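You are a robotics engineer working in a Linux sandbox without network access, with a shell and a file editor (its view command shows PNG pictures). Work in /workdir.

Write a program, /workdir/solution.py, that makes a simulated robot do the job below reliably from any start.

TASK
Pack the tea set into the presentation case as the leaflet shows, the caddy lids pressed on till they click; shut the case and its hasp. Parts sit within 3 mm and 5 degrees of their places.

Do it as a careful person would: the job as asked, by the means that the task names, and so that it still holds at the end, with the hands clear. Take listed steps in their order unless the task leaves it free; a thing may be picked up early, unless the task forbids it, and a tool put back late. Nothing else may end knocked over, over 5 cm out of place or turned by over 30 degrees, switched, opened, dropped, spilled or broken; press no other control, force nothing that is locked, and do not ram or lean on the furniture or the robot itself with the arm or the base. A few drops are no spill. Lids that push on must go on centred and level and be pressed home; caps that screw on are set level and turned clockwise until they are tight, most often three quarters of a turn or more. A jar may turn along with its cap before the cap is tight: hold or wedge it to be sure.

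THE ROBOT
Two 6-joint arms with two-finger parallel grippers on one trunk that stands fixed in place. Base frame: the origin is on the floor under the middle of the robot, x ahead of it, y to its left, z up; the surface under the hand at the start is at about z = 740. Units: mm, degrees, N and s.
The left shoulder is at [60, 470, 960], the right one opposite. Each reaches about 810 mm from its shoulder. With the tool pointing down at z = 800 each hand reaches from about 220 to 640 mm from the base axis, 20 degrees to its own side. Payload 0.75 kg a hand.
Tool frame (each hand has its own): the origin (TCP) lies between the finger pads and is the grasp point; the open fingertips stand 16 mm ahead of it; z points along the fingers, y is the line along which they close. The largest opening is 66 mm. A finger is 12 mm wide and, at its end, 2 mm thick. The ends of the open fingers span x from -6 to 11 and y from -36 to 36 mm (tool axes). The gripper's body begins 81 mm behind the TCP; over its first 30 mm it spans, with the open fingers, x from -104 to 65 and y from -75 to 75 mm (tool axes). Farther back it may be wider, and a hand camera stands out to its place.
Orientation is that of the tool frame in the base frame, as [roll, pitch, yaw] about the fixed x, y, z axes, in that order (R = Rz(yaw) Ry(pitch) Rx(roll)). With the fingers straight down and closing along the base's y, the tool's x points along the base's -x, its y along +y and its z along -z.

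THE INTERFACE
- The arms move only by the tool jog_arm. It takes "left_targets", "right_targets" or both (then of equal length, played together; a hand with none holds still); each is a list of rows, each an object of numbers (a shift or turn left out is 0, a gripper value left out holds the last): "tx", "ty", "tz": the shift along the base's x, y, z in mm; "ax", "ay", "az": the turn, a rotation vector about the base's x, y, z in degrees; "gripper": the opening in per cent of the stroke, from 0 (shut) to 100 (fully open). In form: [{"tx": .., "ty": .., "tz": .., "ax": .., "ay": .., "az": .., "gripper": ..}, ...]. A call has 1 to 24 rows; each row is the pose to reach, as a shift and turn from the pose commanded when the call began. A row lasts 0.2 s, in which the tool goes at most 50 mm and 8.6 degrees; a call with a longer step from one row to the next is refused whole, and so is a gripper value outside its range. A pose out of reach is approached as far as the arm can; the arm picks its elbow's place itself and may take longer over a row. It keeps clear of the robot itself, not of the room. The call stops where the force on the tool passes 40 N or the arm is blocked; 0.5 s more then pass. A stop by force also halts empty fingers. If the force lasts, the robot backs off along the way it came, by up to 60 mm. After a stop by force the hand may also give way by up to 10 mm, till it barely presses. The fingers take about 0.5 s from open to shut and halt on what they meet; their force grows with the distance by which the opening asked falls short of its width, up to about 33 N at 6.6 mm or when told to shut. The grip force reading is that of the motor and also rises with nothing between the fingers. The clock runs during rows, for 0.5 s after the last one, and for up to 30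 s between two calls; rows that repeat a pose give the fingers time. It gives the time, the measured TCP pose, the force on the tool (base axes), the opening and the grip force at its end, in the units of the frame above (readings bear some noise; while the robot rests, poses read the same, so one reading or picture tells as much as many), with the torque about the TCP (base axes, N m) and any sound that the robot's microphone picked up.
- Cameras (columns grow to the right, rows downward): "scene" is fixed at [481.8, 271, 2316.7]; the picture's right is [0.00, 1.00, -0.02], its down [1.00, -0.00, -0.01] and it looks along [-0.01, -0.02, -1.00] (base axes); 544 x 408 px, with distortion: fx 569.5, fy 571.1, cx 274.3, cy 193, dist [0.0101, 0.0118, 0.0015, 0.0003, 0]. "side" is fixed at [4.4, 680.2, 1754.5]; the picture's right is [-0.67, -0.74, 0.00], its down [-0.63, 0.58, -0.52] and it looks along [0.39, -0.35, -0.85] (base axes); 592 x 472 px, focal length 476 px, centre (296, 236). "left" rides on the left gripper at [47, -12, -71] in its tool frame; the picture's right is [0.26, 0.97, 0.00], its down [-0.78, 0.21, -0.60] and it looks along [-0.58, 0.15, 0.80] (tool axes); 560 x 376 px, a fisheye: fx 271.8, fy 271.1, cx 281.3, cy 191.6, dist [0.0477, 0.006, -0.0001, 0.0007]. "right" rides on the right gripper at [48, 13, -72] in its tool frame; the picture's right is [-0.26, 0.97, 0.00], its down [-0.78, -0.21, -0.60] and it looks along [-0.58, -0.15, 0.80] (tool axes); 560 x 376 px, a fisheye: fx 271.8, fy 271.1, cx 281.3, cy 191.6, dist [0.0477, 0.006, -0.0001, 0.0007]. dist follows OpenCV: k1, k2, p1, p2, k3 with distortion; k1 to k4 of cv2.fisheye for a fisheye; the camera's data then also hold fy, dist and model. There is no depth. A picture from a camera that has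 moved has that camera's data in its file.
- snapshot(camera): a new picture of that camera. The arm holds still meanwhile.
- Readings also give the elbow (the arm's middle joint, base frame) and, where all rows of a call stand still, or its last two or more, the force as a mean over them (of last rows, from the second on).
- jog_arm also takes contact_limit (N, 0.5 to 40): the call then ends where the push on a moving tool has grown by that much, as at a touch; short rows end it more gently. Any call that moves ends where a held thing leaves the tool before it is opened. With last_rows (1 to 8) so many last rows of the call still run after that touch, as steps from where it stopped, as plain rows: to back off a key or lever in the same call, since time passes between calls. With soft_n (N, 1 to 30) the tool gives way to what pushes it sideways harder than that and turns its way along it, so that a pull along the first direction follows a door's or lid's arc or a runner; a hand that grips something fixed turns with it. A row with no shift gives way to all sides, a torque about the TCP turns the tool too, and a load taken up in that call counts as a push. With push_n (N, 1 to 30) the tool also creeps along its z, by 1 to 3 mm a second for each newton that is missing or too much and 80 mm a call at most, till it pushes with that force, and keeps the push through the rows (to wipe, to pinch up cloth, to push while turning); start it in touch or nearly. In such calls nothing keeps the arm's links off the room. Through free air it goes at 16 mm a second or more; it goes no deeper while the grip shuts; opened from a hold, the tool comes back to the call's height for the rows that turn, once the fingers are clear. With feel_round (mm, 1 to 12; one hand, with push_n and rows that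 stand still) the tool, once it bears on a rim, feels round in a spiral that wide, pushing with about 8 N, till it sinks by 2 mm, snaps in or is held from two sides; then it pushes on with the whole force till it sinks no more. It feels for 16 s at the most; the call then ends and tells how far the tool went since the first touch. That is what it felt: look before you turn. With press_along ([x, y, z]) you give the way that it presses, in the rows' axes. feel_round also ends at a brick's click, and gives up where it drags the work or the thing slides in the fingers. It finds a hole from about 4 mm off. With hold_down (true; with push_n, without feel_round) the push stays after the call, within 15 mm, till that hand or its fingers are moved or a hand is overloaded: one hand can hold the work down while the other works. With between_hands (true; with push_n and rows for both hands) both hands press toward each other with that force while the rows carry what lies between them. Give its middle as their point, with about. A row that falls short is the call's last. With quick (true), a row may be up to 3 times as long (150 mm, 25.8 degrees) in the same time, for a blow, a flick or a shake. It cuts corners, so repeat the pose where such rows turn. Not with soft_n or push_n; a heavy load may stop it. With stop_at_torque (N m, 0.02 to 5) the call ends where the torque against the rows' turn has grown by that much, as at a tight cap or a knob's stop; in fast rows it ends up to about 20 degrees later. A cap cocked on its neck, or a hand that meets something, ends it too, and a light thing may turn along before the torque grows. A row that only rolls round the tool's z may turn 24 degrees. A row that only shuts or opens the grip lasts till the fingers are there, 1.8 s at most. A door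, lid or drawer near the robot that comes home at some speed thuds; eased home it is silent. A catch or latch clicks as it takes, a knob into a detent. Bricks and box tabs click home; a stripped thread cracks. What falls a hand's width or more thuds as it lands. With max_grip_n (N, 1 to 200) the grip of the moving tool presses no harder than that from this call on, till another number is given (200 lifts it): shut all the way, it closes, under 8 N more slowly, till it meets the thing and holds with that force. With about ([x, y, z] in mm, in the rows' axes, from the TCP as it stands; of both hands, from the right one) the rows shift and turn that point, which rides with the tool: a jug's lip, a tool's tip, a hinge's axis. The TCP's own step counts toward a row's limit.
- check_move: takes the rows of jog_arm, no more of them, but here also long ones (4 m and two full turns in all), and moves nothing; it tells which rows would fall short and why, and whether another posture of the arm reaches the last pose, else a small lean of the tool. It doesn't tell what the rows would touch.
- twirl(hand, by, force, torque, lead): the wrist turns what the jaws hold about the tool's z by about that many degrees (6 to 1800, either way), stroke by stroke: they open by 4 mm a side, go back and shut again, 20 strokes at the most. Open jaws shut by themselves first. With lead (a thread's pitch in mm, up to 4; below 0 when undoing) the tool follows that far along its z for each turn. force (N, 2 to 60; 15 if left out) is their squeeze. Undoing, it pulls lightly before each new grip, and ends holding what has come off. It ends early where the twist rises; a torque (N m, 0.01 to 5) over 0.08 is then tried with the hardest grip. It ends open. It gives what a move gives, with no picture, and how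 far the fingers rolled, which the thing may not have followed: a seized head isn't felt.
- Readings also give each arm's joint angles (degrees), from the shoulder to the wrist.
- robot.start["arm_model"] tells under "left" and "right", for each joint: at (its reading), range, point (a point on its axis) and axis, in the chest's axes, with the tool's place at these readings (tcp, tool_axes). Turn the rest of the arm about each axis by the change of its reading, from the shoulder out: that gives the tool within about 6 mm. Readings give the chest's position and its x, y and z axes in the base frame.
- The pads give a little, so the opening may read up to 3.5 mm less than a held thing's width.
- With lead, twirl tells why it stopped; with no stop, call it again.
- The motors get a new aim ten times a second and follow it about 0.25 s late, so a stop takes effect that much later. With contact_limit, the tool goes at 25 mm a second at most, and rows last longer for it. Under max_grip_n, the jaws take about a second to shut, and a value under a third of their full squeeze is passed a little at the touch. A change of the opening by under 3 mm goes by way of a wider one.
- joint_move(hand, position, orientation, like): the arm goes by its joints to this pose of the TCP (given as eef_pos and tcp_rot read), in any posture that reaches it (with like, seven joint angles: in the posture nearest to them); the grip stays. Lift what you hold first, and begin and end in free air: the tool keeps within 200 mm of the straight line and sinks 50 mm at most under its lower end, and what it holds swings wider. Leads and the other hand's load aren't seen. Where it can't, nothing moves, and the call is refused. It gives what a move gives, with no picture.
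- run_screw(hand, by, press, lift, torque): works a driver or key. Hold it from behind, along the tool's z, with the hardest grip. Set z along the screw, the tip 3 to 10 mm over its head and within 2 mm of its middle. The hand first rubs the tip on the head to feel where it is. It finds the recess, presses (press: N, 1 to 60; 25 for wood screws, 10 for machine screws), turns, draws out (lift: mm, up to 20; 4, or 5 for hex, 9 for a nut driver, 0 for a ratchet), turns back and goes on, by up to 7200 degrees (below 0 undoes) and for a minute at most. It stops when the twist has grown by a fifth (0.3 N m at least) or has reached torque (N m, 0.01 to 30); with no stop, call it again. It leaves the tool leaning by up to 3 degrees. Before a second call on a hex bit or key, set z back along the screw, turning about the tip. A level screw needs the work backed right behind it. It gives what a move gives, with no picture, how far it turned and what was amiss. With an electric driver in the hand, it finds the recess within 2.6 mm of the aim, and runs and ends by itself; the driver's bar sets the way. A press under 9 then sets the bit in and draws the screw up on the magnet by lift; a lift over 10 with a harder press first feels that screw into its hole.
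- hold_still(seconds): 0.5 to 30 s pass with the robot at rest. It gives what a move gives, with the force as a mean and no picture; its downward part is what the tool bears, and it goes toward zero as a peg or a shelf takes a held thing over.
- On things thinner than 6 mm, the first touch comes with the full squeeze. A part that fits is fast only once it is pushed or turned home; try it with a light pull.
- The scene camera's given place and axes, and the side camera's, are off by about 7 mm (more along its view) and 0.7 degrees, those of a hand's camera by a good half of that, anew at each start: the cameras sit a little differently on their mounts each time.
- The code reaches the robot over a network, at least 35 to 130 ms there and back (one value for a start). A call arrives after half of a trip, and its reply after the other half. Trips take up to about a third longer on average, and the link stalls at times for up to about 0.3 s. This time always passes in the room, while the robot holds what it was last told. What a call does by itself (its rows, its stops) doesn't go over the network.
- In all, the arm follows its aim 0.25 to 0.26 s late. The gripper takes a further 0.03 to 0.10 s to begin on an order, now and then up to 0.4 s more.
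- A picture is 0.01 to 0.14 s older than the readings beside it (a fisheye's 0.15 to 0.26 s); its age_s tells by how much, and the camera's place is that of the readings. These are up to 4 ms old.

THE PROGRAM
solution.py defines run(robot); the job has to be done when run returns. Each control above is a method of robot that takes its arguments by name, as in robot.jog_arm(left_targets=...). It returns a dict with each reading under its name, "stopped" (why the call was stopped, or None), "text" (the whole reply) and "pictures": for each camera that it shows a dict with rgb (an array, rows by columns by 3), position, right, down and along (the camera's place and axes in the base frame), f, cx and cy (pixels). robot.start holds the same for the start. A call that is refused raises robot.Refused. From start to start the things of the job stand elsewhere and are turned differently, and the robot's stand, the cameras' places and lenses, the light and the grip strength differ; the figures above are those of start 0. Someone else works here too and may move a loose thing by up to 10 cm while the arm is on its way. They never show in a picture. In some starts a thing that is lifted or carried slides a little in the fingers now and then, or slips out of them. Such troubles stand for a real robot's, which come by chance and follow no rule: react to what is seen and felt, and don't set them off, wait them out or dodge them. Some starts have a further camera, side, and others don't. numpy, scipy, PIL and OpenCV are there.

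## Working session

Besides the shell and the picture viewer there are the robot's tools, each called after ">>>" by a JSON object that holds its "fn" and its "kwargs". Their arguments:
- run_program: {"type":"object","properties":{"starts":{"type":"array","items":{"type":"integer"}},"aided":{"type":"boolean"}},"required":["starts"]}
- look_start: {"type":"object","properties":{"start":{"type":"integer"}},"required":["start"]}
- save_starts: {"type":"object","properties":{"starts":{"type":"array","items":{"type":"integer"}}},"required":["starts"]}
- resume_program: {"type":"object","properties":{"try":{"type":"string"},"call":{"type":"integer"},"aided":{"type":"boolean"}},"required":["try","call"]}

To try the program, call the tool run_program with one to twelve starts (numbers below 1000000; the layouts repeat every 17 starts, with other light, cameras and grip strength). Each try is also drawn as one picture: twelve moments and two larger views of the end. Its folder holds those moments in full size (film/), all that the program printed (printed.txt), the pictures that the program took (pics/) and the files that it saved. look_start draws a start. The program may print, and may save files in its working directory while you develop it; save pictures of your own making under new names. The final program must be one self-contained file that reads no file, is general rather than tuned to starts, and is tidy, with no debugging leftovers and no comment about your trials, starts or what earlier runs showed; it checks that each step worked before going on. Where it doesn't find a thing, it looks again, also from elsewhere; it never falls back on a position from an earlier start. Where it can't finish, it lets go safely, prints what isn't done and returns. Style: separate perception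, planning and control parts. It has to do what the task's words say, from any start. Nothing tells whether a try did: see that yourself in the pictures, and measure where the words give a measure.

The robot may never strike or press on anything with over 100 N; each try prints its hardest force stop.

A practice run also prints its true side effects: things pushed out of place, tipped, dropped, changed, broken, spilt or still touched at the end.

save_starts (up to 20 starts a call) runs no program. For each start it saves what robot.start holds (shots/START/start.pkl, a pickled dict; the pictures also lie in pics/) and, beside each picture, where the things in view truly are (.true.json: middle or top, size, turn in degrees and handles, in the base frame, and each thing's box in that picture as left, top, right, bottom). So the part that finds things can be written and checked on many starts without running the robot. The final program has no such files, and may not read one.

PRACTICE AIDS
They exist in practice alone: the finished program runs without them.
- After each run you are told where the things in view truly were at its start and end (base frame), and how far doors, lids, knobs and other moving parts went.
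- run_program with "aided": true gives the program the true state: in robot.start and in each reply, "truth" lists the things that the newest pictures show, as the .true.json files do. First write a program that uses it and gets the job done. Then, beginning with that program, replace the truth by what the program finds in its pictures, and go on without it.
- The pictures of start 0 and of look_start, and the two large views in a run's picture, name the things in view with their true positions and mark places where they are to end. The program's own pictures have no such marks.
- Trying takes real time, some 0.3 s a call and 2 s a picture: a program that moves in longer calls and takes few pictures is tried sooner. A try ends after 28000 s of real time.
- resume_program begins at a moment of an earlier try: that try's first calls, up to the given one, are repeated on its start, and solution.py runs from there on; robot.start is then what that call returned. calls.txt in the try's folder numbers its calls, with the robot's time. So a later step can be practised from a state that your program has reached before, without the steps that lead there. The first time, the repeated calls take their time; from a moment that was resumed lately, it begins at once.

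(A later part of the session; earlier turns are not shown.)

```bash
cd /workdir && cat src/l_grasp.py src/l_places.py
```

```text
# ======================================================================
# Planning: grasps, and the legs by which a part gets to its place
# ======================================================================

HOVER, OPEN_PLAY, RELEASE_PLAY = 62.0, 14.0, 7.0
RISKY = 4.0
SHARP_FEET = {RED_CADDY: 8.0, GREEN_CADDY: 8.0, RED_LID: 8.0, GREEN_LID: 8.0, POT_LID: 8.0, SAUCER: 6.0, SCOOP: 3.0}


def ring_grasps(part, leans):
    """The tool's poses in the part's frame, by lean and by azimuth; the fingers close across the part's axis."""
    pad = pose(-vec(PAD_X, 0.0, part.grip.depth))
    return np.array([[pose([x, 0.0, part.grip.height], tool_axes(azimuth, lean)) @ pad
                      for x, azimuth in part.shape.holds] for lean in leans])


def lean_of(poses):
    return np.degrees(np.arccos(np.clip(-poses[..., 2, 2], -1, 1)))


def backed_off(poses, distance):
    """The poses drawn back along their axes; those that lean much are righted on the way, to keep the wrist bent."""
    righting = np.maximum(lean_of(poses) - 42.0, 0.0)[..., None] * min(distance / HOVER, 1.0)
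    turns = small_poses(np.concatenate([0 * poses[..., :3, 2], unit(np.cross(UP, poses[..., :3, 2])) * righting], -1))
    righted = turns @ poses
    righted[..., :3, 3] = poses[..., :3, 3] - distance * righted[..., :3, 2]
    return righted


def facing(shape, T, linkage):
    """The same pose, but a round part is turned about its axis to face the way it leans, or away from the shoulder."""
    if not shape.round:
        return T
    way = -UP if 0.98 > abs(T[2, 2]) else bearing(linkage.azimuth(T[:3, 3]))
    return T @ pose(R=turn_z(heading(way @ T[:3, :3])))


def pose_risks(arm, poses, gap, ground, others, dip):
    """How risky each pose is for taking or leaving a part, coming along the tool's axis; inf where it will not do.

    The fingers may reach so far (dip) into the ground.
    """
    linkage, shape, poses = arm.linkage, poses.shape[:-2], poses.reshape(-1, 4, 4)
    angles, spare = linkage.solve(poses)
    lean = lean_of(poses)
    keep = np.flatnonzero((spare > 1.0) & (lean < 63.0))
    balls = hand_balls(gap)
    tips = balls[:, 2] > 10.0
    depth, room = np.zeros(len(poses)), np.full(len(poses), FAR)
    depth[keep] = np.minimum(arm_room(linkage, poses[keep], balls[tips], ground), 0.0)
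    keep = keep[depth[keep] > -dip]
    for distance, solids, where in ((dip, ground, ~tips), (0.0, others, slice(None)), (18.0, others, slice(None)),
                                    (40.0, others, slice(None)), (HOVER, ground + others, slice(None))):
        if len(keep):
            clear = arm_room(linkage, backed_off(poses[keep], distance), balls[where], solids)
            room[keep] = np.minimum(room[keep], clear + 8.0 * (solids is ground))
            keep = keep[clear > (0.0 if solids is ground else 1.5)]
    merits = (np.minimum(room, 12.0) + 1.5 * depth - 0.12 * lean - 0.002 * lean ** 2 + 0.25 * np.minimum(spare, 22.0)
              - 0.012 * np.abs(angles[:, 5]))
    for T in arm.shunned:
        merits -= 10.0 * are_alike(poses, T)
    risks = np.full(len(poses), np.inf)
    risks[keep] = np.exp(-merits[keep] / 6.0)
    return risks.reshape(shape)


class Target:
    """Where a part is to be set down: on the ground, or at its place in the case."""

    def __init__(self, T, place=None):
        self.T, self.place = T, place
        self.entry, self.sunk = (place.entry, place.sunk) if place else (0.0, 0.0)

    def poses(self, shape, linkage):
        """The target's pose, in each of the turns about the upright that will do."""
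        turns = [0.0, 180.0] if shape is SCOOP else [0.0]
        if shape.round and self.T[2, 2] > 0.5:
            turns = np.arange(0, 360, 15.0) + linkage.azimuth(self.T[:3, 3]) - heading(self.T[:3, 0])
        return np.array([turned_about(self.T, self.T[:3, 3], turn_z(angle)) for angle in turns])


class Leg:
    """One carry: the arm, its grasp, and where the part is set down."""

    def __init__(self, risk, arm, grasp, target):
        self.risk, self.arm, self.grasp, self.target = risk, arm, grasp, target


def safest(legs):
    return min((leg for leg in legs if leg), key=lambda leg: leg.risk, default=None)


class LegPlanner:
    """Finds carries for one part among the others."""

    def __init__(self, rig, part, but=(), case=None):
        """The parts in but are left out, and the case may be taken to stand at another pose."""
        world = rig.world
        self.rig, self.world, self.part, self.shape = rig, world, part, part.shape
        self.ground = world.grounds(case)
        self.obstacles = world.furniture() + world.case_solids(case)[1:] + world.part_solids([part, *but])
        self.others = {arm: self.obstacles + [rig.parked_hand(rig.other(arm))] for arm in rig.arms}
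        self.leans = np.arange(-100, 101, 10) if 35 < part.tilt < UPSIDE_DOWN else np.r_[-55:-44:5, -40:41:10, 45:56:5]
        self.grasps = ring_grasps(part, self.leans + 180 * (part.tilt > UPSIDE_DOWN))
        self.known = {}

    def can_take(self):
        return any(self.pick_risks(arm, self.part.T).min() < RISKY for arm in self.rig.arms)

    def pick_risks(self, arm, T):
        key = arm, T.tobytes()
            poses = facing(self.shape, T, arm.linkage) @ self.grasps
            self.known[key] = pose_risks(arm, poses, self.part.grip.opening(OPEN_PLAY), self.ground, self.others[arm], 1.0)

    def place_risks(self, arm, target, grasps, dip=5.0):
        """Risks and poses of the tool, for each of the target's turns and each grasp."""
        poses = target.poses(self.shape, arm.linkage)[:, None] @ grasps
        others = [solid for solid in self.others[arm] if solid.distance(apply(solid.to_own, target.T[:3, 3])) > 1.0]
        return pose_risks(arm, poses, self.part.grip.opening(RELEASE_PLAY), self.ground, others, dip), poses

    def arrival_risks(self, arm, target):
        """For each grasp, the risk of the best way to set the part down."""
        key = arm, target
            alike = self.shape.round and target.T[2, 2] > 0.999
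            grasps = self.grasps[:, :1] if alike else self.grasps
            risks = self.place_risks(arm, target, grasps.reshape(-1, 4, 4))[0].min(0).reshape(grasps.shape[:2])
            self.known[key] = risks * (2.0 if target.place else 1.0)

    def leg(self, T, target):
        """The best single carry from the pose T to the target, or None."""
        legs = []
        for arm in self.rig.arms:
            if max(arm.linkage.distance(T[:3, 3]), arm.linkage.distance(target.T[:3, 3])) < 775.0:
                risks = self.pick_risks(arm, T)
                if np.isfinite(risks).any():
                    risks = risks + self.arrival_risks(arm, target) + 0.002 * np.abs(self.leans)[:, None] * (T[2, 2] > 0.8)
                if np.isfinite(risks).any():
                    grasp = facing(self.shape, T, arm.linkage) @ self.grasps[np.unravel_index(risks.argmin(), risks.shape)]
                    legs.append(Leg(risks.min() + 0.04 * self.rig.is_parked(arm), arm, inverse(T) @ grasp, target))
        return safest(legs)

    def free_spots(self, cost, count, keep_out=None):
        """Level spots with room around them, back from the table's edge, the cheapest first and some way apart."""
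        world, radius = self.world, min(self.shape.span, 28.0)
        points = world.middle + np.stack(np.meshgrid(np.arange(-176, 260, 8.0), np.arange(-520, 520, 12.0), [0.0]), -1).reshape(-1, 3)
        points[:, 2] = world.ground(points)
        ring = Edges.circle(np.zeros(3), radius + 4.0, ANY_CHANGE, 8).point
        around = points[:, None] + ring
        level = np.all(world.ground(around) == points[:, 2:], 1) & world.in_work_area(around).all(1)
        points = points[level & ~world.over_case(points)]
        column = points[:, None] + UP * vec(6, 20, 40, 70)[:, None]
        room = room_of(column, radius, self.obstacles + world.case_solids())
        costs = cost(points) - 2.0 * np.minimum(room, 30.0) + 0.025 * np.maximum(world.edge + 110.0 - points[:, 0], 0.0) ** 2
        costs[room < 8.0] = np.inf
        if keep_out is not None:
            costs[keep_out(points, self.shape.span)] = np.inf
        spots = []
        while len(spots) < count and np.isfinite(costs.min()):
            spots.append(points[costs.argmin()])
            costs[np.linalg.norm(points - spots[-1], axis=1) < 55.0] = np.inf
        return spots

    def rests(self, spot, tilt, azimuth):
        """Targets on the ground at the spot, with the part tilted by so much, in the turns that differ."""
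        turns = [0.0] if self.shape.round and tilt < 45 else np.arange(0, 180 if self.shape is SCOOP else 360, 45.0)
        for yaw in turns:
            T = pose(spot, turn_z(azimuth + yaw) @ turn([0.0, tilt, 0.0]))
            if tilt > 45:
                T = shifted(T, (spot - apply(T, self.shape.middle)) * vec(1, 1, 0))
            T = self.world.dropped(self.shape, T)
            points = apply(T, np.vstack(self.shape.hulls))
            low = points[points[:, 2] < spot[2] + 12.0]
            if (np.all(self.world.ground(low) == spot[2]) and self.world.in_work_area(low - vec(8, 0, 0)).all()
                    and room_of(points[None], 0.0, self.obstacles + self.world.case_solids())[0] > 5.0):
                yield Target(T)

    def by_way_of(self, relay, target):
        """The first of two legs, with the risk of both."""
        second = self.leg(relay.T, target)
        first = second and self.leg(self.part.T, relay)
        return first and Leg(first.risk + second.risk + 0.25, first.arm, first.grasp, relay)

    def nearest_linkage(self, T):
        return min((arm.linkage for arm in self.rig.arms), key=lambda linkage: linkage.distance(T[:3, 3]))

    def plan(self, target):
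        """The first leg of the best way to the target, straight there or by way of a free spot; or None."""
        if self.part.tilt > UPSIDE_DOWN:
            return self.fetch()
        best = self.leg(self.part.T, target)
        ends = [self.nearest_linkage(T).shoulder for T in (self.part.T, target.T)]

        def stretch(points):
            return np.max([np.abs(np.linalg.norm((points - end)[:, :2], axis=1) - 400.0) for end in ends], 0)

        if not best or best.risk > 0.9:
            for number, spot in enumerate(self.free_spots(stretch, 6)):
                best = safest([best] + [self.by_way_of(relay, target) for relay in self.rests(spot, 0.0, 0.0)])
                if best and best.risk < 1.0 + number:
                    break
        return best or self.fetch()

    def way_down(self, arm):
        """A free spot on which the arm can set down the part as it holds it."""
        here, grasp = self.part.T[:3, 3], inverse(arm.hold)[None]
        spots = self.free_spots(lambda points: np.linalg.norm(points - here, axis=1), 8)
        for tilt in (0.0, 18.0, 63.0, 90.0):
            for spot in spots:
                for rest in self.rests(spot, tilt, arm.linkage.azimuth(spot)):
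                    if self.place_risks(arm, rest, grasp)[0].min() < 3.0:
                        return rest
        raise Trouble('no spot is found to set down the %s' % self.shape.name)

    def fetch(self, keep_out=None):
        """A leg that takes the part to where its arm works best, upright if that can be, else lying handily; or None."""
        T, linkage = self.part.T, self.nearest_linkage(self.part.T)
        spots = self.free_spots(lambda points: np.abs(np.linalg.norm((points - linkage.shoulder)[:, :2], axis=1) - 420.0)
                                + 0.2 * np.linalg.norm(points - T[:3, 3], axis=1), 5, keep_out)
        inverted, tilts = self.part.tilt > UPSIDE_DOWN, [0.0]
        if self.part.tilt > 35:
            tilts = [100.0, 85.0] if inverted else [0.0, 18.0] + [tilt for tilt in self.shape.tilts if tilt % 180]
        for tilt in tilts:
            best = None
            for spot in spots:
                righted = Target(self.world.dropped(self.shape, pose(spot, turn([0.0, 18.0, 0.0]))))
                best = safest([best] + [self.by_way_of(rest, righted) if tilt > 45 and not inverted else self.leg(T, rest)
                                        for rest in self.rests(spot, tilt, linkage.azimuth(spot))])
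                if best and best.risk < 0.5:
                    break
            if best:
                return best
        return None


def plan_leg(rig, parts, target):
    """One of the parts with its next leg toward the target; or a neighbour that hinders it, with a leg out of the way."""
    plans = []
    for part in sorted(parts, key=lambda part: norm(part.middle - target.T[:3, 3])):
        leg = LegPlanner(rig, part).plan(target)
        if leg and leg.risk < RISKY:
            return part, leg
        plans += [(part, leg)] if leg else []
    for part in parts:
        if not LegPlanner(rig, part).can_take():
            near = [other for other in rig.world.parts if not other.place and 0.0 < norm(other.middle - part.middle) < 160.0]
            near.sort(key=lambda other: norm(other.middle - part.middle))
            for but in [[other] for other in near] + [near[:count] for count in range(2, len(near) + 1)]:
                leg = LegPlanner(rig, part, but).can_take() and LegPlanner(rig, but[0]).fetch(
                    lambda points, radius: np.linalg.norm(points - part.middle, axis=1) < 150.0)
                if leg:
                    return but[0], leg
    if not plans:
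        raise Lost(parts[0], 'cannot be taken as it lies')
    return min(plans, key=lambda plan: plan[1].risk)


def plan_twist(rig, teapot):
    """The arm and its grasp, in the case's frame, that take the packed teapot by its neck."""
    stack = [part for part in rig.world.parts if norm((part.middle - teapot.middle)[:2]) < 15.0]
    neck = Part(TEAPOT_NECK, rig.world.case @ teapot.place.T @ pose(UP * TEAPOT.profile[-2, 1]))
    leg = LegPlanner(rig, neck, stack).leg(neck.T, Target(neck.T))
    if not leg:
        raise Trouble('no way is found to turn the teapot')
    return leg.arm, inverse(rig.world.case) @ neck.T @ leg.grasp


def stop_height(arm, target):
    """How high over its seat the arm's load hangs when it is seated or the fingertips are about to meet the rim."""
    up = target.T[2, :3]
    tips = (apply(inverse(arm.hold), hand_balls(arm.gap)[:, :3]) @ up).min() - (arm.load.shape.body @ up).min()
    return max(target.sunk + 0.4 - tips, 0.0) if target.sunk or not target.place else 0.0


def way_in(rig, arm, seat, target):
    """The tool's poses that take its load from just over the rim to just under it.

    A part with a sharp foot goes in tipped: its low edge dips past the rim and slides to the wall; then it is righted.
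    In a well the low edge leads; a lid that goes over a neck trails it.
    """
    shape, foot = arm.load.shape, apply(seat, arm.hold[:3, 3])
    lowest = stop_height(arm, target) - target.entry

    def posed(way, tilt, shift, height):
        tipped = turned_about(seat, foot, turn(np.cross(UP, way) * (tilt if target.sunk else -tilt)))
        return shifted(tipped, way * shift + UP * (target.entry + max(height, lowest)))

    way = unit(np.cross(seat[:3, 1], UP))
    if target.place and shape in SHARP_FEET:
        tilt, ways = SHARP_FEET[shape], [way, -way]
        balls, solids = hand_balls(arm.gap), rig.world.obstacles([arm.load])
        rooms = [min(arm_room(arm.linkage, [posed(way, tilt, -2.0, 5.0), posed(way, tilt, 2.5, -1.0)],
                              balls[balls[:, 2] < 0.0], solids).min(), 8.0)
                 + way @ bearing(arm.linkage.azimuth(foot)) for way in ways]
        way = ways[np.argmax(rooms)]
        say('   way', way, np.round(rooms, 1))  #DEV
        if max(rooms) > -1.0:
            return [posed(way, *step) for step in ((tilt, -2.0, 5.5), (tilt, -2.0, -2.0), (tilt, 2.8, -4.0),
                                                   (0.0, 1.5, -5.5), (0.0, 0.0, -7.0))]
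    return [posed(way, 0.0, 0.0, 3.0), posed(way, 0.0, 0.0, -7.0)]

# ======================================================================
# Planning: the places of the parts, in the leaflet's order
# ======================================================================

class Place:
    """Where a part belongs: over a well, its foot at a height, having passed a rim at another (case's frame).

    It is sunk so deep into what bears it, unless it goes over that, as a caddy's lid does.
    """

    def __init__(self, name, shape, well, foot, rim, base=None):
        self.name, self.shape, self.base = name, shape, base
        self.T = pose([*WELLS[well][:2], foot] if well else [0.0, np.mean(SCOOP_SLOT), foot])
        self.entry = rim - foot
        self.sunk = 0.0 if shape in CADDY_LIDS else self.entry


def in_well(name, shape):
    return Place(name, shape, name, INSERT_TOP - WELLS[name][3], INSERT_TOP)


def on_top(name, shape, base, entry):
    rim = base.T[2, 3] + base.shape.height
    return Place(name, shape, base.name, rim - entry, rim, base)


def leaflet_places():
    teapot, pitcher = in_well('teapot', TEAPOT), in_well('pitcher', PITCHER)
    infuser = on_top('infuser', INFUSER, teapot, 30.3)
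    pot_lid = Place('teapot lid', POT_LID, 'teapot', infuser.T[2, 3] + INFUSER.height - 5.3,
                    infuser.T[2, 3] + INFUSER.height, infuser)
    caddies = [in_well('red caddy', RED_CADDY), in_well('green caddy', GREEN_CADDY)]
    saucers = [in_well('saucer %d' % number, SAUCER) for number in (1, 2, 3, 4)]
    return ([teapot, pitcher, infuser, on_top('sieve', SIEVE, pitcher, 9.6), pot_lid] + caddies
            + [on_top(shape.name, shape, caddy, 12.5) for shape, caddy in zip(CADDY_LIDS, caddies)] + saucers
            + [on_top('cup' + saucer.name[-2:], CUP, saucer, 9.0) for saucer in saucers]
            + [Place('scoop', SCOOP, None, INSERT_TOP - SCOOP_SLOT_DEPTH, INSERT_TOP)])


PLACES = leaflet_places()
```

```bash
cd /workdir && python3 -c "import black" 2>&1; python3 -c "import yapf" 2>&1; python3 -c "import autopep8" 2>&1; grep -n '.\{121,\}' src/*.py | grep -v '#DEV$' | awk -F: '{print $1":"$2": "length($0)-length($1)-length($2)-2}' | tr '\n' ' '; echo; cat exp/lint.py | head -40; cat ed.py
```

```text
Traceback (most recent call last):
  File "<string>", line 1, in <module>
    import black
ModuleNotFoundError: No module named 'black'
Traceback (most recent call last):
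  File "<string>", line 1, in <module>
    import yapf
ModuleNotFoundError: No module named 'yapf'
Traceback (most recent call last):
  File "<string>", line 1, in <module>
    import autopep8
ModuleNotFoundError: No module named 'autopep8'
src/b_arm.py:56: 125 src/e_shapes.py:134: 123 src/e_shapes.py:135: 122 src/e_turned.py:169: 128 src/e_turned.py:174: 141 src/e_turned.py:187: 122 src/e_turned.py:189: 123 src/e_turned.py:203: 126 src/f_layout.py:78: 124 src/i_world.py:103: 127 src/i_world.py:171: 125 src/i_world.py:190: 124 src/i_world.py:193: 126 src/i_world.py:199: 123 src/j_eyes.py:18: 124 src/j_eyes.py:106: 121 src/j_find.py:11: 125 src/j_find.py:38: 122 src/j_find.py:45: 132 src/j_find.py:63: 127 src/j_find.py:88: 121 src/j_find.py:154: 123 src/j_find.py:221: 128 src/j_track.py:18: 121 src/j_track.py:48: 122 src/j_track.py:54: 122 src/j_track.py:70: 121 src/k_plan.py:30: 126 src/k_plan.py:95: 124 src/k_plan.py:112: 125 src/l_grasp.py:115: 123 src/l_grasp.py:141: 123 src/l_grasp.py:143: 123 src/l_grasp.py:150: 134 src/l_grasp.py:158: 125 src/l_grasp.py:220: 121 src/l_grasp.py:222: 121 src/l_grasp.py:231: 122 src/l_grasp.py:241: 122 src/l_grasp.py:250: 125 src/l_haul.py:118: 125 src/l_shut.py:49: 130 src/m_control.py:21: 126 src/m_control.py:37: 124 src/m_control.py:51: 123 src/n_rig.py:19: 127 src/n_rig.py:30: 123 src/n_rig.py:42: 121 src/n_rig.py:83: 134 src/n_rig.py:97: 125 src/n_rig.py:166: 124 src/o_handle.py:149: 121 src/o_handle.py:242: 122 src/o_handle.py:249: 123 src/o_shut.py:21: 124 src/o_shut.py:33: 127 src/p_job.py:21: 142 src/p_job.py:70: 125 src/p_job.py:121: 128 src/p_job.py:136: 124 
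import ast,re,builtins,symtable,collections
s=open('/workdir/solution.py').read(); t=ast.parse(s)
words=collections.Counter(re.findall(r'[A-Za-z_]\w*',s))
top=set()
st=symtable.symtable(s,'s','exec'); top={x.get_name() for x in st.get_symbols() if x.is_assigned() or x.is_imported() or x.is_namespace()}
def walk(tb):
    for x in tb.get_symbols():
        n=x.get_name()
        if x.is_global() and x.is_referenced() and n not in top and not hasattr(builtins,n): print('undefined',n,tb.get_name())
    for c in tb.get_children(): walk(c)
walk(st)
for n in sorted(top):
    if words[n]<2 and n!='run': print('unused global',n)
for f in ast.walk(t):
    if isinstance(f,ast.FunctionDef):
        if words[f.name]<2 and not f.name.startswith('__') and f.name!='run': print('unused def',f.name)
        loads={n.id for n in ast.walk(f) if isinstance(n,ast.Name) and isinstance(n.ctx,ast.Load)}
        for n in ast.walk(f):
            if isinstance(n,ast.Name) and isinstance(n.ctx,ast.Store) and n.id not in loads and n.id!='_': print('unused local',n.id,f.name)
        for a in f.args.args:
            if a.arg not in loads and a.arg!='self': print('unused arg',a.arg,f.name)
attrs=collections.Counter(n.attr for n in ast.walk(t) if isinstance(n,ast.Attribute) and isinstance(n.ctx,ast.Load))
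for a in sorted({n.attr for n in ast.walk(t) if isinstance(n,ast.Attribute) and isinstance(n.ctx,ast.Store)}):
    if not attrs[a]: print('attribute never read',a)
L=[len(l) for l in s.split('\n')]; print('longest',max(L),'over 120:',sum(l>120 for l in L),'over 130:',sum(l>130 for l in L))
def sub(f,a,b):
    f='/workdir/'+f; s=open(f).read(); assert s.count(a)==1,(f,a,s.count(a)); open(f,'w').write(s.replace(a,b))
def cut(f,a,b,new=''):
    "replace from marker a up to (not including) marker b (None: end of file)"
    f='/workdir/'+f; s=open(f).read(); assert s.count(a)==1,(f,a,s.count(a)); i=s.index(a); j=len(s) if b is None else s.index(b,i+1); open(f,'w').write(s[:i]+new+s[j:])
def add(f,t): open('/workdir/'+f,'a').write(t)
```

```bash
cd /workdir && cat src/e_shapes.py src/e_turned.py
```

```text
# ======================================================================
# Shapes: the case, the boards and the hand
# ======================================================================

TABLE_Z, TABLE_NEAR = 740.0, 210.0  # the table's height; how far its near edge lies before the middle of the boards
BOARD_HALF, BOARD_THICK = vec(165.0, 130.0), 8.0

# The case's frame lies on the table under its middle: x from the teapot to the caddies, y toward the hinge.
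CASE_HALF, CASE_INNER, CASE_TOP, INSERT_TOP = vec(163.0, 103.0), vec(155.8, 95.8), 44.0, 39.8
WELLS = {'teapot': (-89.0, 51.8, 31.6, 31.0), 'pitcher': (12.2, 51.8, 27.5, 28.0),
         'red caddy': (73.2, 51.8, 22.2, 28.0), 'green caddy': (125.3, 51.8, 22.2, 28.0),
         'saucer 1': (-111.0, -25.3, 29.4, 8.0), 'saucer 2': (-37.0, -25.3, 29.4, 8.0),
         'saucer 3': (37.0, -25.3, 29.4, 8.0), 'saucer 4': (111.0, -25.3, 29.4, 8.0)}
TEAPOT_SLOT, TEAPOT_SLOT_HALF = (-149.0, -33.0), 8.3
SCOOP_SLOT, SCOOP_SLOT_DEPTH = (-92.0, -63.0), 7.5
HINGE, LID_OPEN, LID_DEPTH, LID_HOLLOW = vec(0.0, 106.0, 45.0), 100.0, 45.0, 35.0
HASP_HINGE, HASP_LENGTH, HASP_HALF = vec(0.0, -105.5, 61.5), 40.0, 13.0


def box_points(low, high, steps=1):
    """Corners of a box, with further points along its edges."""
    t = np.linspace(0, 1, steps + 1)
    grid = np.stack(np.meshgrid(t, t, t, indexing='ij'), -1).reshape(-1, 3)
    return low + grid[np.sum((grid == 0) | (grid == 1), 1) >= 2] * (np.asarray(high) - low)


def box_distance(points, low, high):
    d = np.maximum(low - points, points - high)
    return np.linalg.norm(np.maximum(d, 0.0), axis=-1) + np.minimum(d.max(-1), 0.0)


def crosses_box(T, box, eyes, points, margin=0.0):
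    """For each eye and point, whether the line between them runs through the box."""
    a, b = apply(inverse(T), eyes)[..., None, :], apply(inverse(T), points)
    d = b - a + 1e-9
    first, second = (box[0] - margin - a) / d, (box[1] + margin - a) / d
    enter, leave = np.minimum(first, second).max(-1), np.maximum(first, second).min(-1)
    return (enter < leave) & (leave > 0) & (enter < 1)


CASE_BOX = (vec(-CASE_HALF[0], -CASE_HALF[1], 0.0), vec(*CASE_HALF, CASE_TOP))
LID_BOX = (vec(-CASE_HALF[0], -CASE_HALF[1], CASE_TOP), vec(*CASE_HALF, CASE_TOP + LID_DEPTH))
HASP_PLATE = HASP_HINGE + np.array([(x, y, 0.0) for x, y in (
    (-HASP_HALF, 2.0), (HASP_HALF, 2.0), (HASP_HALF, -HASP_LENGTH), (-HASP_HALF, -HASP_LENGTH))])
HASP_BOX = (HASP_HINGE - vec(HASP_HALF, HASP_LENGTH, 5.0), HASP_HINGE + vec(HASP_HALF, 0.0, 3.0))


def case_distance(points):
    hollow = box_distance(points, vec(*-CASE_INNER, INSERT_TOP), vec(*CASE_INNER, 200.0))
    return np.maximum(box_distance(points, *CASE_BOX), -hollow)


def lid_distance(points):
    hollow = box_distance(points, vec(*-CASE_INNER, -200.0), vec(*CASE_INNER, CASE_TOP + LID_HOLLOW))
    return np.minimum(np.maximum(box_distance(points, *LID_BOX), -hollow), box_distance(points, *HASP_BOX))


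def board_distance(points):
    return box_distance(points, vec(*-BOARD_HALF, -20.0), vec(*BOARD_HALF, BOARD_THICK))


def lid_pose(angle):
    """Takes points of the shut lid, in the case's frame, to their places with the lid open by that angle."""
    return turned_about(pose(), HINGE, turn([-angle, 0.0, 0.0]))


def hasp_pose(lid_angle, angle):
    """The same for points of the hasp, which sticks out at an angle of 0 and is shut at 90."""
    return lid_pose(lid_angle) @ turned_about(pose(), HASP_HINGE, turn([angle, 0.0, 0.0]))


def case_outline(eye, filled):
    """The edges of the case's lower half that show from the eye; filled names the wells that hold their parts."""
    pieces = []

    def line(a, b, outward, change, count):
        pieces.append(Edges.line(a, b, outward, change, count))

    for axis in (0, 1):
        for sign in (1, -1):
            n = np.eye(3)[axis] * sign
            half = np.eye(3)[1 - axis] * (CASE_INNER[1 - axis] - 6)
            inner, outer = n * CASE_INNER[axis], n * CASE_HALF[axis]
            lining = inner + UP * (INSERT_TOP if eye @ n < CASE_INNER[axis] else CASE_TOP)
            line(lining - half, lining + half, n, -YELLOWER, 24)
            if axis == 0 or sign < 0:
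                outline = outer + UP * (CASE_TOP if eye @ n < CASE_HALF[axis] else 0.0)
                line(outline - half, outline + half, n, -BLUER, 24)
    for name, (x, y, radius, depth) in WELLS.items():
        centre = vec(x, y, INSERT_TOP)
        rim = Edges.circle(centre, radius, YELLOWER if name in filled else BRIGHTER, 28)
        whole = (np.abs(rim.outward[:, 1]) > 0.35) | (name != 'teapot')
        facing = np.sum((eye - rim.point) * rim.outward, 1) < 0
        pieces.append(rim[whole & (~facing if name in filled else facing | (depth > 12))])
    y = WELLS['teapot'][1]
    for x, inward in zip(TEAPOT_SLOT, (1, -1)):
        line(vec(x, y - 5, INSERT_TOP), vec(x, y + 5, INSERT_TOP), vec(-inward, 0, 0), BRIGHTER, 3)
        for sign in (1, -1):
            a = vec(x + 2 * inward, y + sign * TEAPOT_SLOT_HALF, INSERT_TOP)
            line(a, a + vec(20 * inward, 0, 0), vec(0, sign, 0), BRIGHTER, 4)
    return Edges.join(pieces)


def slab_outline(eye, half_size, height, change):
    pieces = []
    for axis in (0, 1):
        for sign in (1, -1):
            n = np.eye(3)[axis] * sign
            half = np.eye(3)[1 - axis] * (half_size[1 - axis] - 4)
            middle = n * half_size[axis] + UP * (height if eye @ n < half_size[axis] else 0.0)
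            pieces.append(Edges.line(middle - half, middle + half, n, change, 30))
    return Edges.join(pieces)


def shut_case_outline(eye):
    return slab_outline(eye, CASE_HALF, CASE_TOP + LID_DEPTH, -BLUER)


def board_outline(eye):
    return slab_outline(eye, BOARD_HALF, BOARD_THICK, -YELLOWER)


# Corners of a finger as its camera sees it, in tool axes, with y counted outward from the pad's face.
FULL_GAP = 66.0
FINGER_FAR_TIP, FINGER_NEAR_TIP, FINGER_OUTER_TIP = vec(-1.2, 0.05, 15.9), vec(6.1, 0.1, 15.9), vec(8.6, 2.35, 15.9)
FINGER_FAR_ROOT, FINGER_OUTER_ROOT = vec(-19.3, 5.0, -35.0), vec(14.8, 15.0, -14.0)
WINDOW_APEX, WINDOW_FAR, WINDOW_NEAR = vec(2.5, 1.8, -1.5), vec(-10.0, 5.3, -38.0), vec(5.55, 3.4, -17.0)
FINGER_SILHOUETTE = np.array([FINGER_FAR_TIP, FINGER_NEAR_TIP, FINGER_OUTER_TIP, (16.0, 17.5, -20.0),
                              (16.0, 34.0, -24.0), (20.0, 42.0, -36.0), (20.0, 60.0, -70.0),
                              (0.0, 60.0, -110.0), (-40.0, 0.0, -110.0), (-30.0, 2.0, -62.0), FINGER_FAR_ROOT])

# Sections of a finger (z, least and most x, inner and outer y), and boxes of the hand's body.
FINGER_SECTIONS = np.array([(16, -1.2, 8.6, 0, 2.4), (8, -4.5, 10, 0.3, 5), (0, -7.5, 11, 0.5, 8), (-10, -12, 13.5, 1, 12),
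                            (-21, -17.5, 16, 2, 16), (-33, -24, 19, 3, 20), (-46, -31, 22, 4, 25), (-64, -23, 17, 4, 25)])
HAND_BOXES = [((-22, -77, -97), (18, 77, -74), 7), ((-120, -24, -138), (-66, 24, -95), 2),
              ((18, -25, -90), (60, 25, -70), 2), ((-45, -25, -135), (12, 25, -97), 1)]
HAND_BOUNDS = (-125, -80, -240), (65, 80, 20)
PAD_X = 2.0


def on_finger(points, sign, gap):
    return points * vec(1, sign, 1) + vec(0, sign * gap / 2, 0)


def finger_outline(gap):
    pieces = []
    for sign in (1, -1):
        for a, b, begin, end, outward, count in (
                (FINGER_FAR_TIP, FINGER_FAR_ROOT, 0.08, 0.9, (-1, -sign, 0), 24),
                (FINGER_FAR_TIP, FINGER_NEAR_TIP, 0.15, 0.85, (0, -sign, 1), 8),
                (FINGER_OUTER_TIP, FINGER_OUTER_ROOT, 0.06, 1.2, (1, sign, 0), 20),
                (WINDOW_APEX, WINDOW_FAR, 0.1, 1.0, (-1, 0, 0), 16),
                (WINDOW_APEX, WINDOW_NEAR, 0.2, 0.9, (1, 0, 0), 10)):
            a, b = on_finger(a, sign, gap), on_finger(b, sign, gap)
            pieces.append(Edges.line(a + begin * (b - a), a + end * (b - a), outward, BRIGHTER, count))
    return Edges.join(pieces)


def hand_balls(gap):
    """Points on the hand with the room (mm) that each needs."""
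    finger = np.array([(x, y, z, 0.06 * (16 - z)) for z, low, high, inner, outer in FINGER_SECTIONS
                       for x, y in ((low, inner), (high, inner), (low, outer), (high, outer))])
    balls = [np.c_[on_finger(finger[:, :3], sign, gap), finger[:, 3]] for sign in (1, -1)]
    for low, high, steps in HAND_BOXES:
        balls.append([(x, y, z, 7.0) for x in np.linspace(low[0], high[0], 2 + (steps == 2))
                      for y in np.linspace(low[1], high[1], steps + 1) for z in (low[2], high[2])])
    return np.vstack(balls + [[(-8, 0, -150, 48), (0, 0, -200, 48)]])

# ======================================================================
# Shapes: the parts of the tea set. A part's frame lies in the middle of its foot, z along its axis.
# ======================================================================

CHINA, STEEL, WOOD, KNOB = bits(GREY), bits(GREY, DARK) | MIRROR, bits(BROWN), bits(NAVY, CLOTH)
RED_PAINT, GREEN_PAINT = bits(RED, RUST, BROWN), bits(GREEN, OLIVE)


UPSIDE_DOWN = 125.0


class Grip:
    """Where a part is held: at which height on it, how deep in the fingers, and how wide it is there."""

    def __init__(self, height, depth, width):
        self.height, self.depth, self.width = height, depth, width

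    def opening(self, play):
        return min(self.width + play, FULL_GAP)


class Turned:
    """A round part.

    profile: (radius, height, materials from there up) of its outside; rings: (radius, height, change of colour, kind)
    of further edges; tilts: how it can come to rest; grips: (height, depth in the fingers) at which it is held, the
    last one when it is upside down; holds: (shift along x, azimuth) of the ways to hold it.
    """
    round, holds = True, [(0.0, azimuth) for azimuth in range(0, 360, 15)]

    def __init__(self, name, profile, rings, tilts, *grips):
        self.name, self.rings, self.tilts = name, rings, tilts
        self.profile = np.array([row[:2] for row in profile], float)
        self.skins = np.array([row[2] for row in profile])
        self.radius, self.height = self.profile.max(0)
        self.span = self.radius
        self.grips = [Grip(height, depth, 2 * float(self.radius_at(height))) for height, depth in grips]
        self.middle = vec(0, 0, self.height / 2)
        a = (np.arange(36) + 0.5) * 2 * np.pi / 36
        self.radial = np.c_[np.cos(a), np.sin(a), 0 * a]
        self.body = (self.profile[:, None, :1] * self.radial[::2] + self.profile[:, None, 1:] * UP).reshape(-1, 3)
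        self.hulls, self.core = [self.body], self

    def radius_at(self, heights):
        return np.interp(heights, self.profile[:, 1], self.profile[:, 0], left=0.0, right=0.0)

    def distance(self, points):
        h = points[..., 2]
        side = np.hypot(points[..., 0], points[..., 1]) - np.interp(h, self.profile[:, 1], self.profile[:, 0])
        end = np.maximum(-h, h - self.height)
        return np.hypot(np.maximum(side, 0), np.maximum(end, 0)) + np.minimum(np.maximum(side, end), 0)

    def pierced(self, eye, points, front_only):
        """Whether the lines of sight to the points run through the part."""
        d = unit(points - eye)
        level = (self.profile[:, 1] - points[:, 2:]) / np.where(np.abs(d[:, 2:]) < 1e-3, 1e-3, d[:, 2:])
        nearest = -np.sum(points[:, :2] * d[:, :2], 1) / (np.sum(d[:, :2] ** 2, 1) + 1e-9)
        t = np.c_[level, nearest[:, None] * vec(0.15, 0.5, 1.0)]
        q = points[:, None] + t[..., None] * d[:, None]
        limit = np.c_[np.broadcast_to(self.profile[:, 0], level.shape), self.radius_at(q[:, -3:, 2])]
        inside = np.hypot(q[..., 0], q[..., 1]) < limit - 0.06
        return np.any(inside & (t < -0.3) if front_only else inside, 1)

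    def silhouette(self, eye):
        r, h = self.profile.T
        count = len(self.radial)
        radial = np.tile(self.radial, (len(r), 1))
        points = np.repeat(r, count)[:, None] * radial + np.repeat(h, count)[:, None] * UP
        pieces = [Edges(points, np.c_[-radial[:, 1], radial[:, 0], radial[:, 2]], radial, ANY_CHANGE,
                        np.repeat(self.skins | np.roll(self.skins, 1) * (h > 0), count))
                  [(np.repeat(r, count) > 16.8) | (np.arange(len(points)) % 2 == 0)]]
        away, toward = math.hypot(eye[0], eye[1]) + 1e-6, math.atan2(eye[1], eye[0])
        for k in np.flatnonzero(np.diff(h) > 2.5):
            cosine = (r[k] + (eye[2] - h[k]) * (r[k + 1] - r[k]) / (h[k + 1] - h[k])) / away
            for sign in (1, -1) if abs(cosine) < 1 else ():
                out = bearing(math.degrees(toward + sign * math.acos(cosine)))
                a, b = r[k] * out + h[k] * UP, r[k + 1] * out + h[k + 1] * UP
                seen = math.sqrt(max(norm(b - a) ** 2 - float((b - a) @ unit(a - eye)) ** 2, 0.0))
                if seen > 2.1:
                    pieces.append(Edges.line(a, b, out, ANY_CHANGE, round(seen / 4), self.skins[k]))
        edges = Edges.join(pieces)
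        edges = edges[~self.pierced(eye, edges.point, False)]
        outward = unit(np.cross(edges.tangent, edges.point - eye))
        from_axis = edges.point - UP * np.clip(edges.point[:, 2:], 1.0, self.height - 1.0)
        sign = np.sign(np.sum(outward * from_axis, 1))
        return Edges(edges.point, edges.tangent, outward * sign[:, None], ANY_CHANGE, edges.inside)

    def outline(self, eye):
        pieces = [self.silhouette(eye)]
        for radius, height, change, kind in self.rings:
            ring = Edges.circle(height * UP, radius, change, 28)
            if kind == 'mouth':
                opening = ring.point + (eye - ring.point) * (self.height - height) / max(eye[2] - height, 1e-3)
                clear = np.hypot(opening[:, 0], opening[:, 1]) < self.profile[-1, 0] - 1.5
                pieces.append(ring[clear & (eye[2] > height + 15)])
            elif kind == 'knob':
                pieces.append(ball_edges(eye, height * UP, radius, change))
            else:
                facing = np.sum(ring.outward * unit(eye - ring.point), 1) > 0.25
                keep = facing & ~self.pierced(eye, ring.point, True) & ((eye[2] > height + 2) | (kind == 'band'))
                pieces.append(Edges(ring.point, ring.tangent, -UP, change)[keep])
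        return Edges.join(pieces)


def ball_edges(eye, centre, radius, change):
    """The outline of a ball on a lid, as far as the lid does not hide it."""
    edges = Edges.circle(np.zeros(3), radius, change, 12).placed(pose(centre, turn_onto(UP, unit(eye - centre))))
    return edges[(edges.point[:, 2] > centre[2] - 0.6 * radius) & (eye[2] > centre[2])]


class Teapot(Turned):
    """A round body with a spout toward -x and a handle toward +x; these are (x, height, radius) along their middles."""
    round, holds = False, [(0.0, end + azimuth) for end in (0, 180) for azimuth in range(-30, 31, 15)]
    TUBES = (np.array([(-32, 19.5, 5.4), (-41, 23, 5.0), (-46, 33, 4.3), (-49, 41, 3.9), (-55, 46.5, 3.6)]),
             np.array([(29, 38.5, 3.2), (38, 40, 3.2), (46, 35, 3.2), (48.6, 27, 3.2), (46, 19, 3.2), (39, 15, 3.2),
                       (32, 14, 3.2)]))
    TUBE_BOX = (vec(-58.0, -5.5, 11.0), vec(52.0, 5.5, 49.0))

    def __init__(self, *args):
        super().__init__(*args)
        self.hulls, self.span, self.core = [self.body, box_points(*self.TUBE_BOX)], 58.0, Turned(*args)

    def distance(self, points):
        return np.minimum(super().distance(points), box_distance(points, *self.TUBE_BOX))

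    def tubes(self, eye):
        pieces = []
        for tube in self.TUBES:
            knots = np.insert(tube, 1, 0.0, 1)
            samples = np.concatenate([knots[:-1] + t * np.diff(knots, axis=0) for t in (0.25, 0.75)])
            along = np.tile(unit(np.diff(knots[:, :3], axis=0)), (2, 1))
            across = unit(np.cross(along, samples[:, :3] - eye))
            pieces += [Edges(samples[:, :3] + side * samples[:, 3:], along, side, ANY_CHANGE, CHINA)
                       for side in (across, -across)]
        tubes = Edges.join(pieces)
        return tubes[~self.pierced(eye, tubes.point, False)]

    def outline(self, eye):
        return Edges.join([super().outline(eye), self.tubes(eye)])


class Scoop:
    """A trough along x, open at both ends."""
    name, round, tilts = 'scoop', False, (0,)
    holds = [(x, azimuth) for x in (0.0, -8.0, 8.0, -16.0, 16.0) for azimuth in (0, 180)]
    half_length, radius, inner, height = 55.0, 12.1, 9.7, 15.8
    grips, span, middle = [Grip(14.0, 12.0, 2 * radius)], 56.0, vec(0, 0, height / 2)

    def __init__(self):
        self.box = vec(-self.half_length, -self.radius, 0.0), vec(self.half_length, self.radius, self.height)
        self.body = np.array([(x, sign * y, z) for x in np.linspace(-1, 1, 23) * self.half_length for sign in (1, -1)
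                              for y, z in ((6.0, 0.0), (11.0, 6.0), (self.radius, self.height))])
        self.hulls, self.core = [self.body], self

    def distance(self, points):
        return box_distance(points, *self.box)

    def outline(self, eye):
        pieces, angles = [], np.radians(np.linspace(-65.0, 65.0, 9))
        for sign in (1, -1):
            for y, change in ((self.radius, -BRIGHTER), (self.inner, BRIGHTER)):
                end = vec(self.half_length - 2, sign * y, self.height)
                pieces.append(Edges.line(end * vec(-1, 1, 1), end, vec(0, sign, 0), change, 16))
            end, out = vec(sign * self.half_length, 0.0, self.height), vec(sign, 0, 0)
            across = np.c_[0 * angles, np.sin(angles), -np.cos(angles)]
            pieces.append(Edges(end + self.inner * across, np.cross(across, out), out, ANY_CHANGE))
            for y in (self.inner, -self.radius):
                pieces.append(Edges.line(end + vec(0, y, 0), end + vec(0, y + self.radius - self.inner, 0), out, ANY_CHANGE, 2))
        return Edges.join(pieces)


def caddy(name, paint, change):
    return Turned(name, [(20.8, 0, paint | MIRROR), (21.0, 44, paint | MIRROR), (19.5, 44.1, STEEL), (19.3, 56.5, STEEL), (18.2, 58, STEEL)],
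                  [(18.4, 58, ANY_CHANGE, 'rim'), (21.0, 43.4, change, 'band')], (0, 90), (37.0, 8.0))


def caddy_lid(name, paint):
    return Turned(name, [(21.2, 0, paint), (21.4, 13.1, paint), (20.7, 14, paint)],
                  [(21.0, 13.6, ANY_CHANGE, 'rim')], (0,), (7.5, 11.0))


TEAPOT = Teapot('teapot', [(r, h, CHINA) for r, h in ((20, 0), (26.7, 7), (29.8, 14), (30, 22), (30, 30), (28.9, 38),
                                                       (23, 44), (23, 50))],
                [(19.5, 50, BRIGHTER, 'mouth'), (23, 50, ANY_CHANGE, 'rim')], (0,), (32.0, 12.0))
PITCHER = Turned('pitcher', [(r, h, CHINA) for r, h in ((17.7, 0), (17.7, 3), (25.6, 10.9), (25.8, 49), (25.8, 50))],
                 [(22.8, 50, BRIGHTER, 'mouth'), (25.9, 49.6, ANY_CHANGE, 'rim')], (0, 90, 180), (38.0, 8.0), (22.0, 8.0))
INFUSER = Turned('infuser', [(r, h, STEEL) for r, h in ((14, 0), (16.9, 3), (17.1, 30.6), (22.8, 30.7), (23, 33))],
                 [(15.7, 33, BRIGHTER, 'mouth'), (23, 33, ANY_CHANGE, 'rim')], (0, 80, 90, 180), (32.0, 11.0), (14.0, 8.0))
SIEVE = Turned('sieve', [(r, h, CHINA) for r, h in ((18, 0), (21.5, 7), (27.2, 12), (28.1, 18), (28, 19))],
               [(25.4, 19, BRIGHTER, 'mouth'), (28, 18.6, ANY_CHANGE, 'rim')], (0, 180), (16.0, 9.0), (13.5, 13.0))
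POT_LID = Turned('teapot lid', [(14, 0, CHINA), (14, 7, CHINA), (22.7, 7.1, CHINA), (23.1, 8.9, CHINA),
                                (5, 14, KNOB), (6.5, 19.5, KNOB), (4.5, 23.5, KNOB)],
                 [(6.0, 19.0, -BLUER, 'knob')], (0, 38), (19.5, 12.0))
RED_CADDY, GREEN_CADDY = caddy('red caddy', RED_PAINT, REDDER), caddy('green caddy', GREEN_PAINT, vec(-0.6, 1, -0.4))
CADDY_LIDS = RED_LID, GREEN_LID = caddy_lid('red lid', RED_PAINT), caddy_lid('green lid', GREEN_PAINT)
SAUCER = Turned('saucer', [(27.6, 0, WOOD), (28.1, 13.2, WOOD), (27.9, 13.8, WOOD)],
                [(14.9, 4.8, ANY_CHANGE, 'mouth'), (28, 13.5, ANY_CHANGE, 'rim')], (0,), (11.5, 12.0))
CUP = Turned('cup', [(r, h, CHINA) for r, h in ((12.3, 0), (12.3, 3), (16.5, 7.1), (20.8, 14), (22.9, 23), (25, 33.5),
                                                (24.9, 34))],
             [(23.1, 34, BRIGHTER, 'mouth'), (25, 33.6, ANY_CHANGE, 'rim')], (0, 63, 180), (32.5, 7.0), (24.0, 11.0))
SCOOP = Scoop()
TEAPOT_NECK = Turned('teapot', [(23, 0, CHINA), (23, 10.3, CHINA), (6.5, 15.4, KNOB), (6.5, 25, KNOB)], [], (0,), (6.0, 12.5))

TEA_SET = {TEAPOT: 1, PITCHER: 1, INFUSER: 1, SIEVE: 1, POT_LID: 1, RED_CADDY: 1, GREEN_CADDY: 1, RED_LID: 1,
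           GREEN_LID: 1, SAUCER: 4, CUP: 4, SCOOP: 1}


class Part:
    """One thing of the set, at a pose; merit tells how well the pictures bore that out.

    place is where it is packed; refused tells whether it has been found sitting badly at one.
    """

    def __init__(self, shape, T, merit=0.0):
        self.shape, self.T, self.merit, self.place, self.refused = shape, T, merit, None, False
        self.grip = shape.grips[-1 if self.tilt > UPSIDE_DOWN else 0]

    @property
    def middle(self):
        return apply(self.T, self.shape.middle)

    @property
    def top(self):
        return apply(self.T, UP * self.shape.height)

    @property
    def tilt(self):
        return angle_between(self.T[:3, 2], UP)

    def hulls(self):
        return [apply(self.T, hull) for hull in self.shape.hulls]
```

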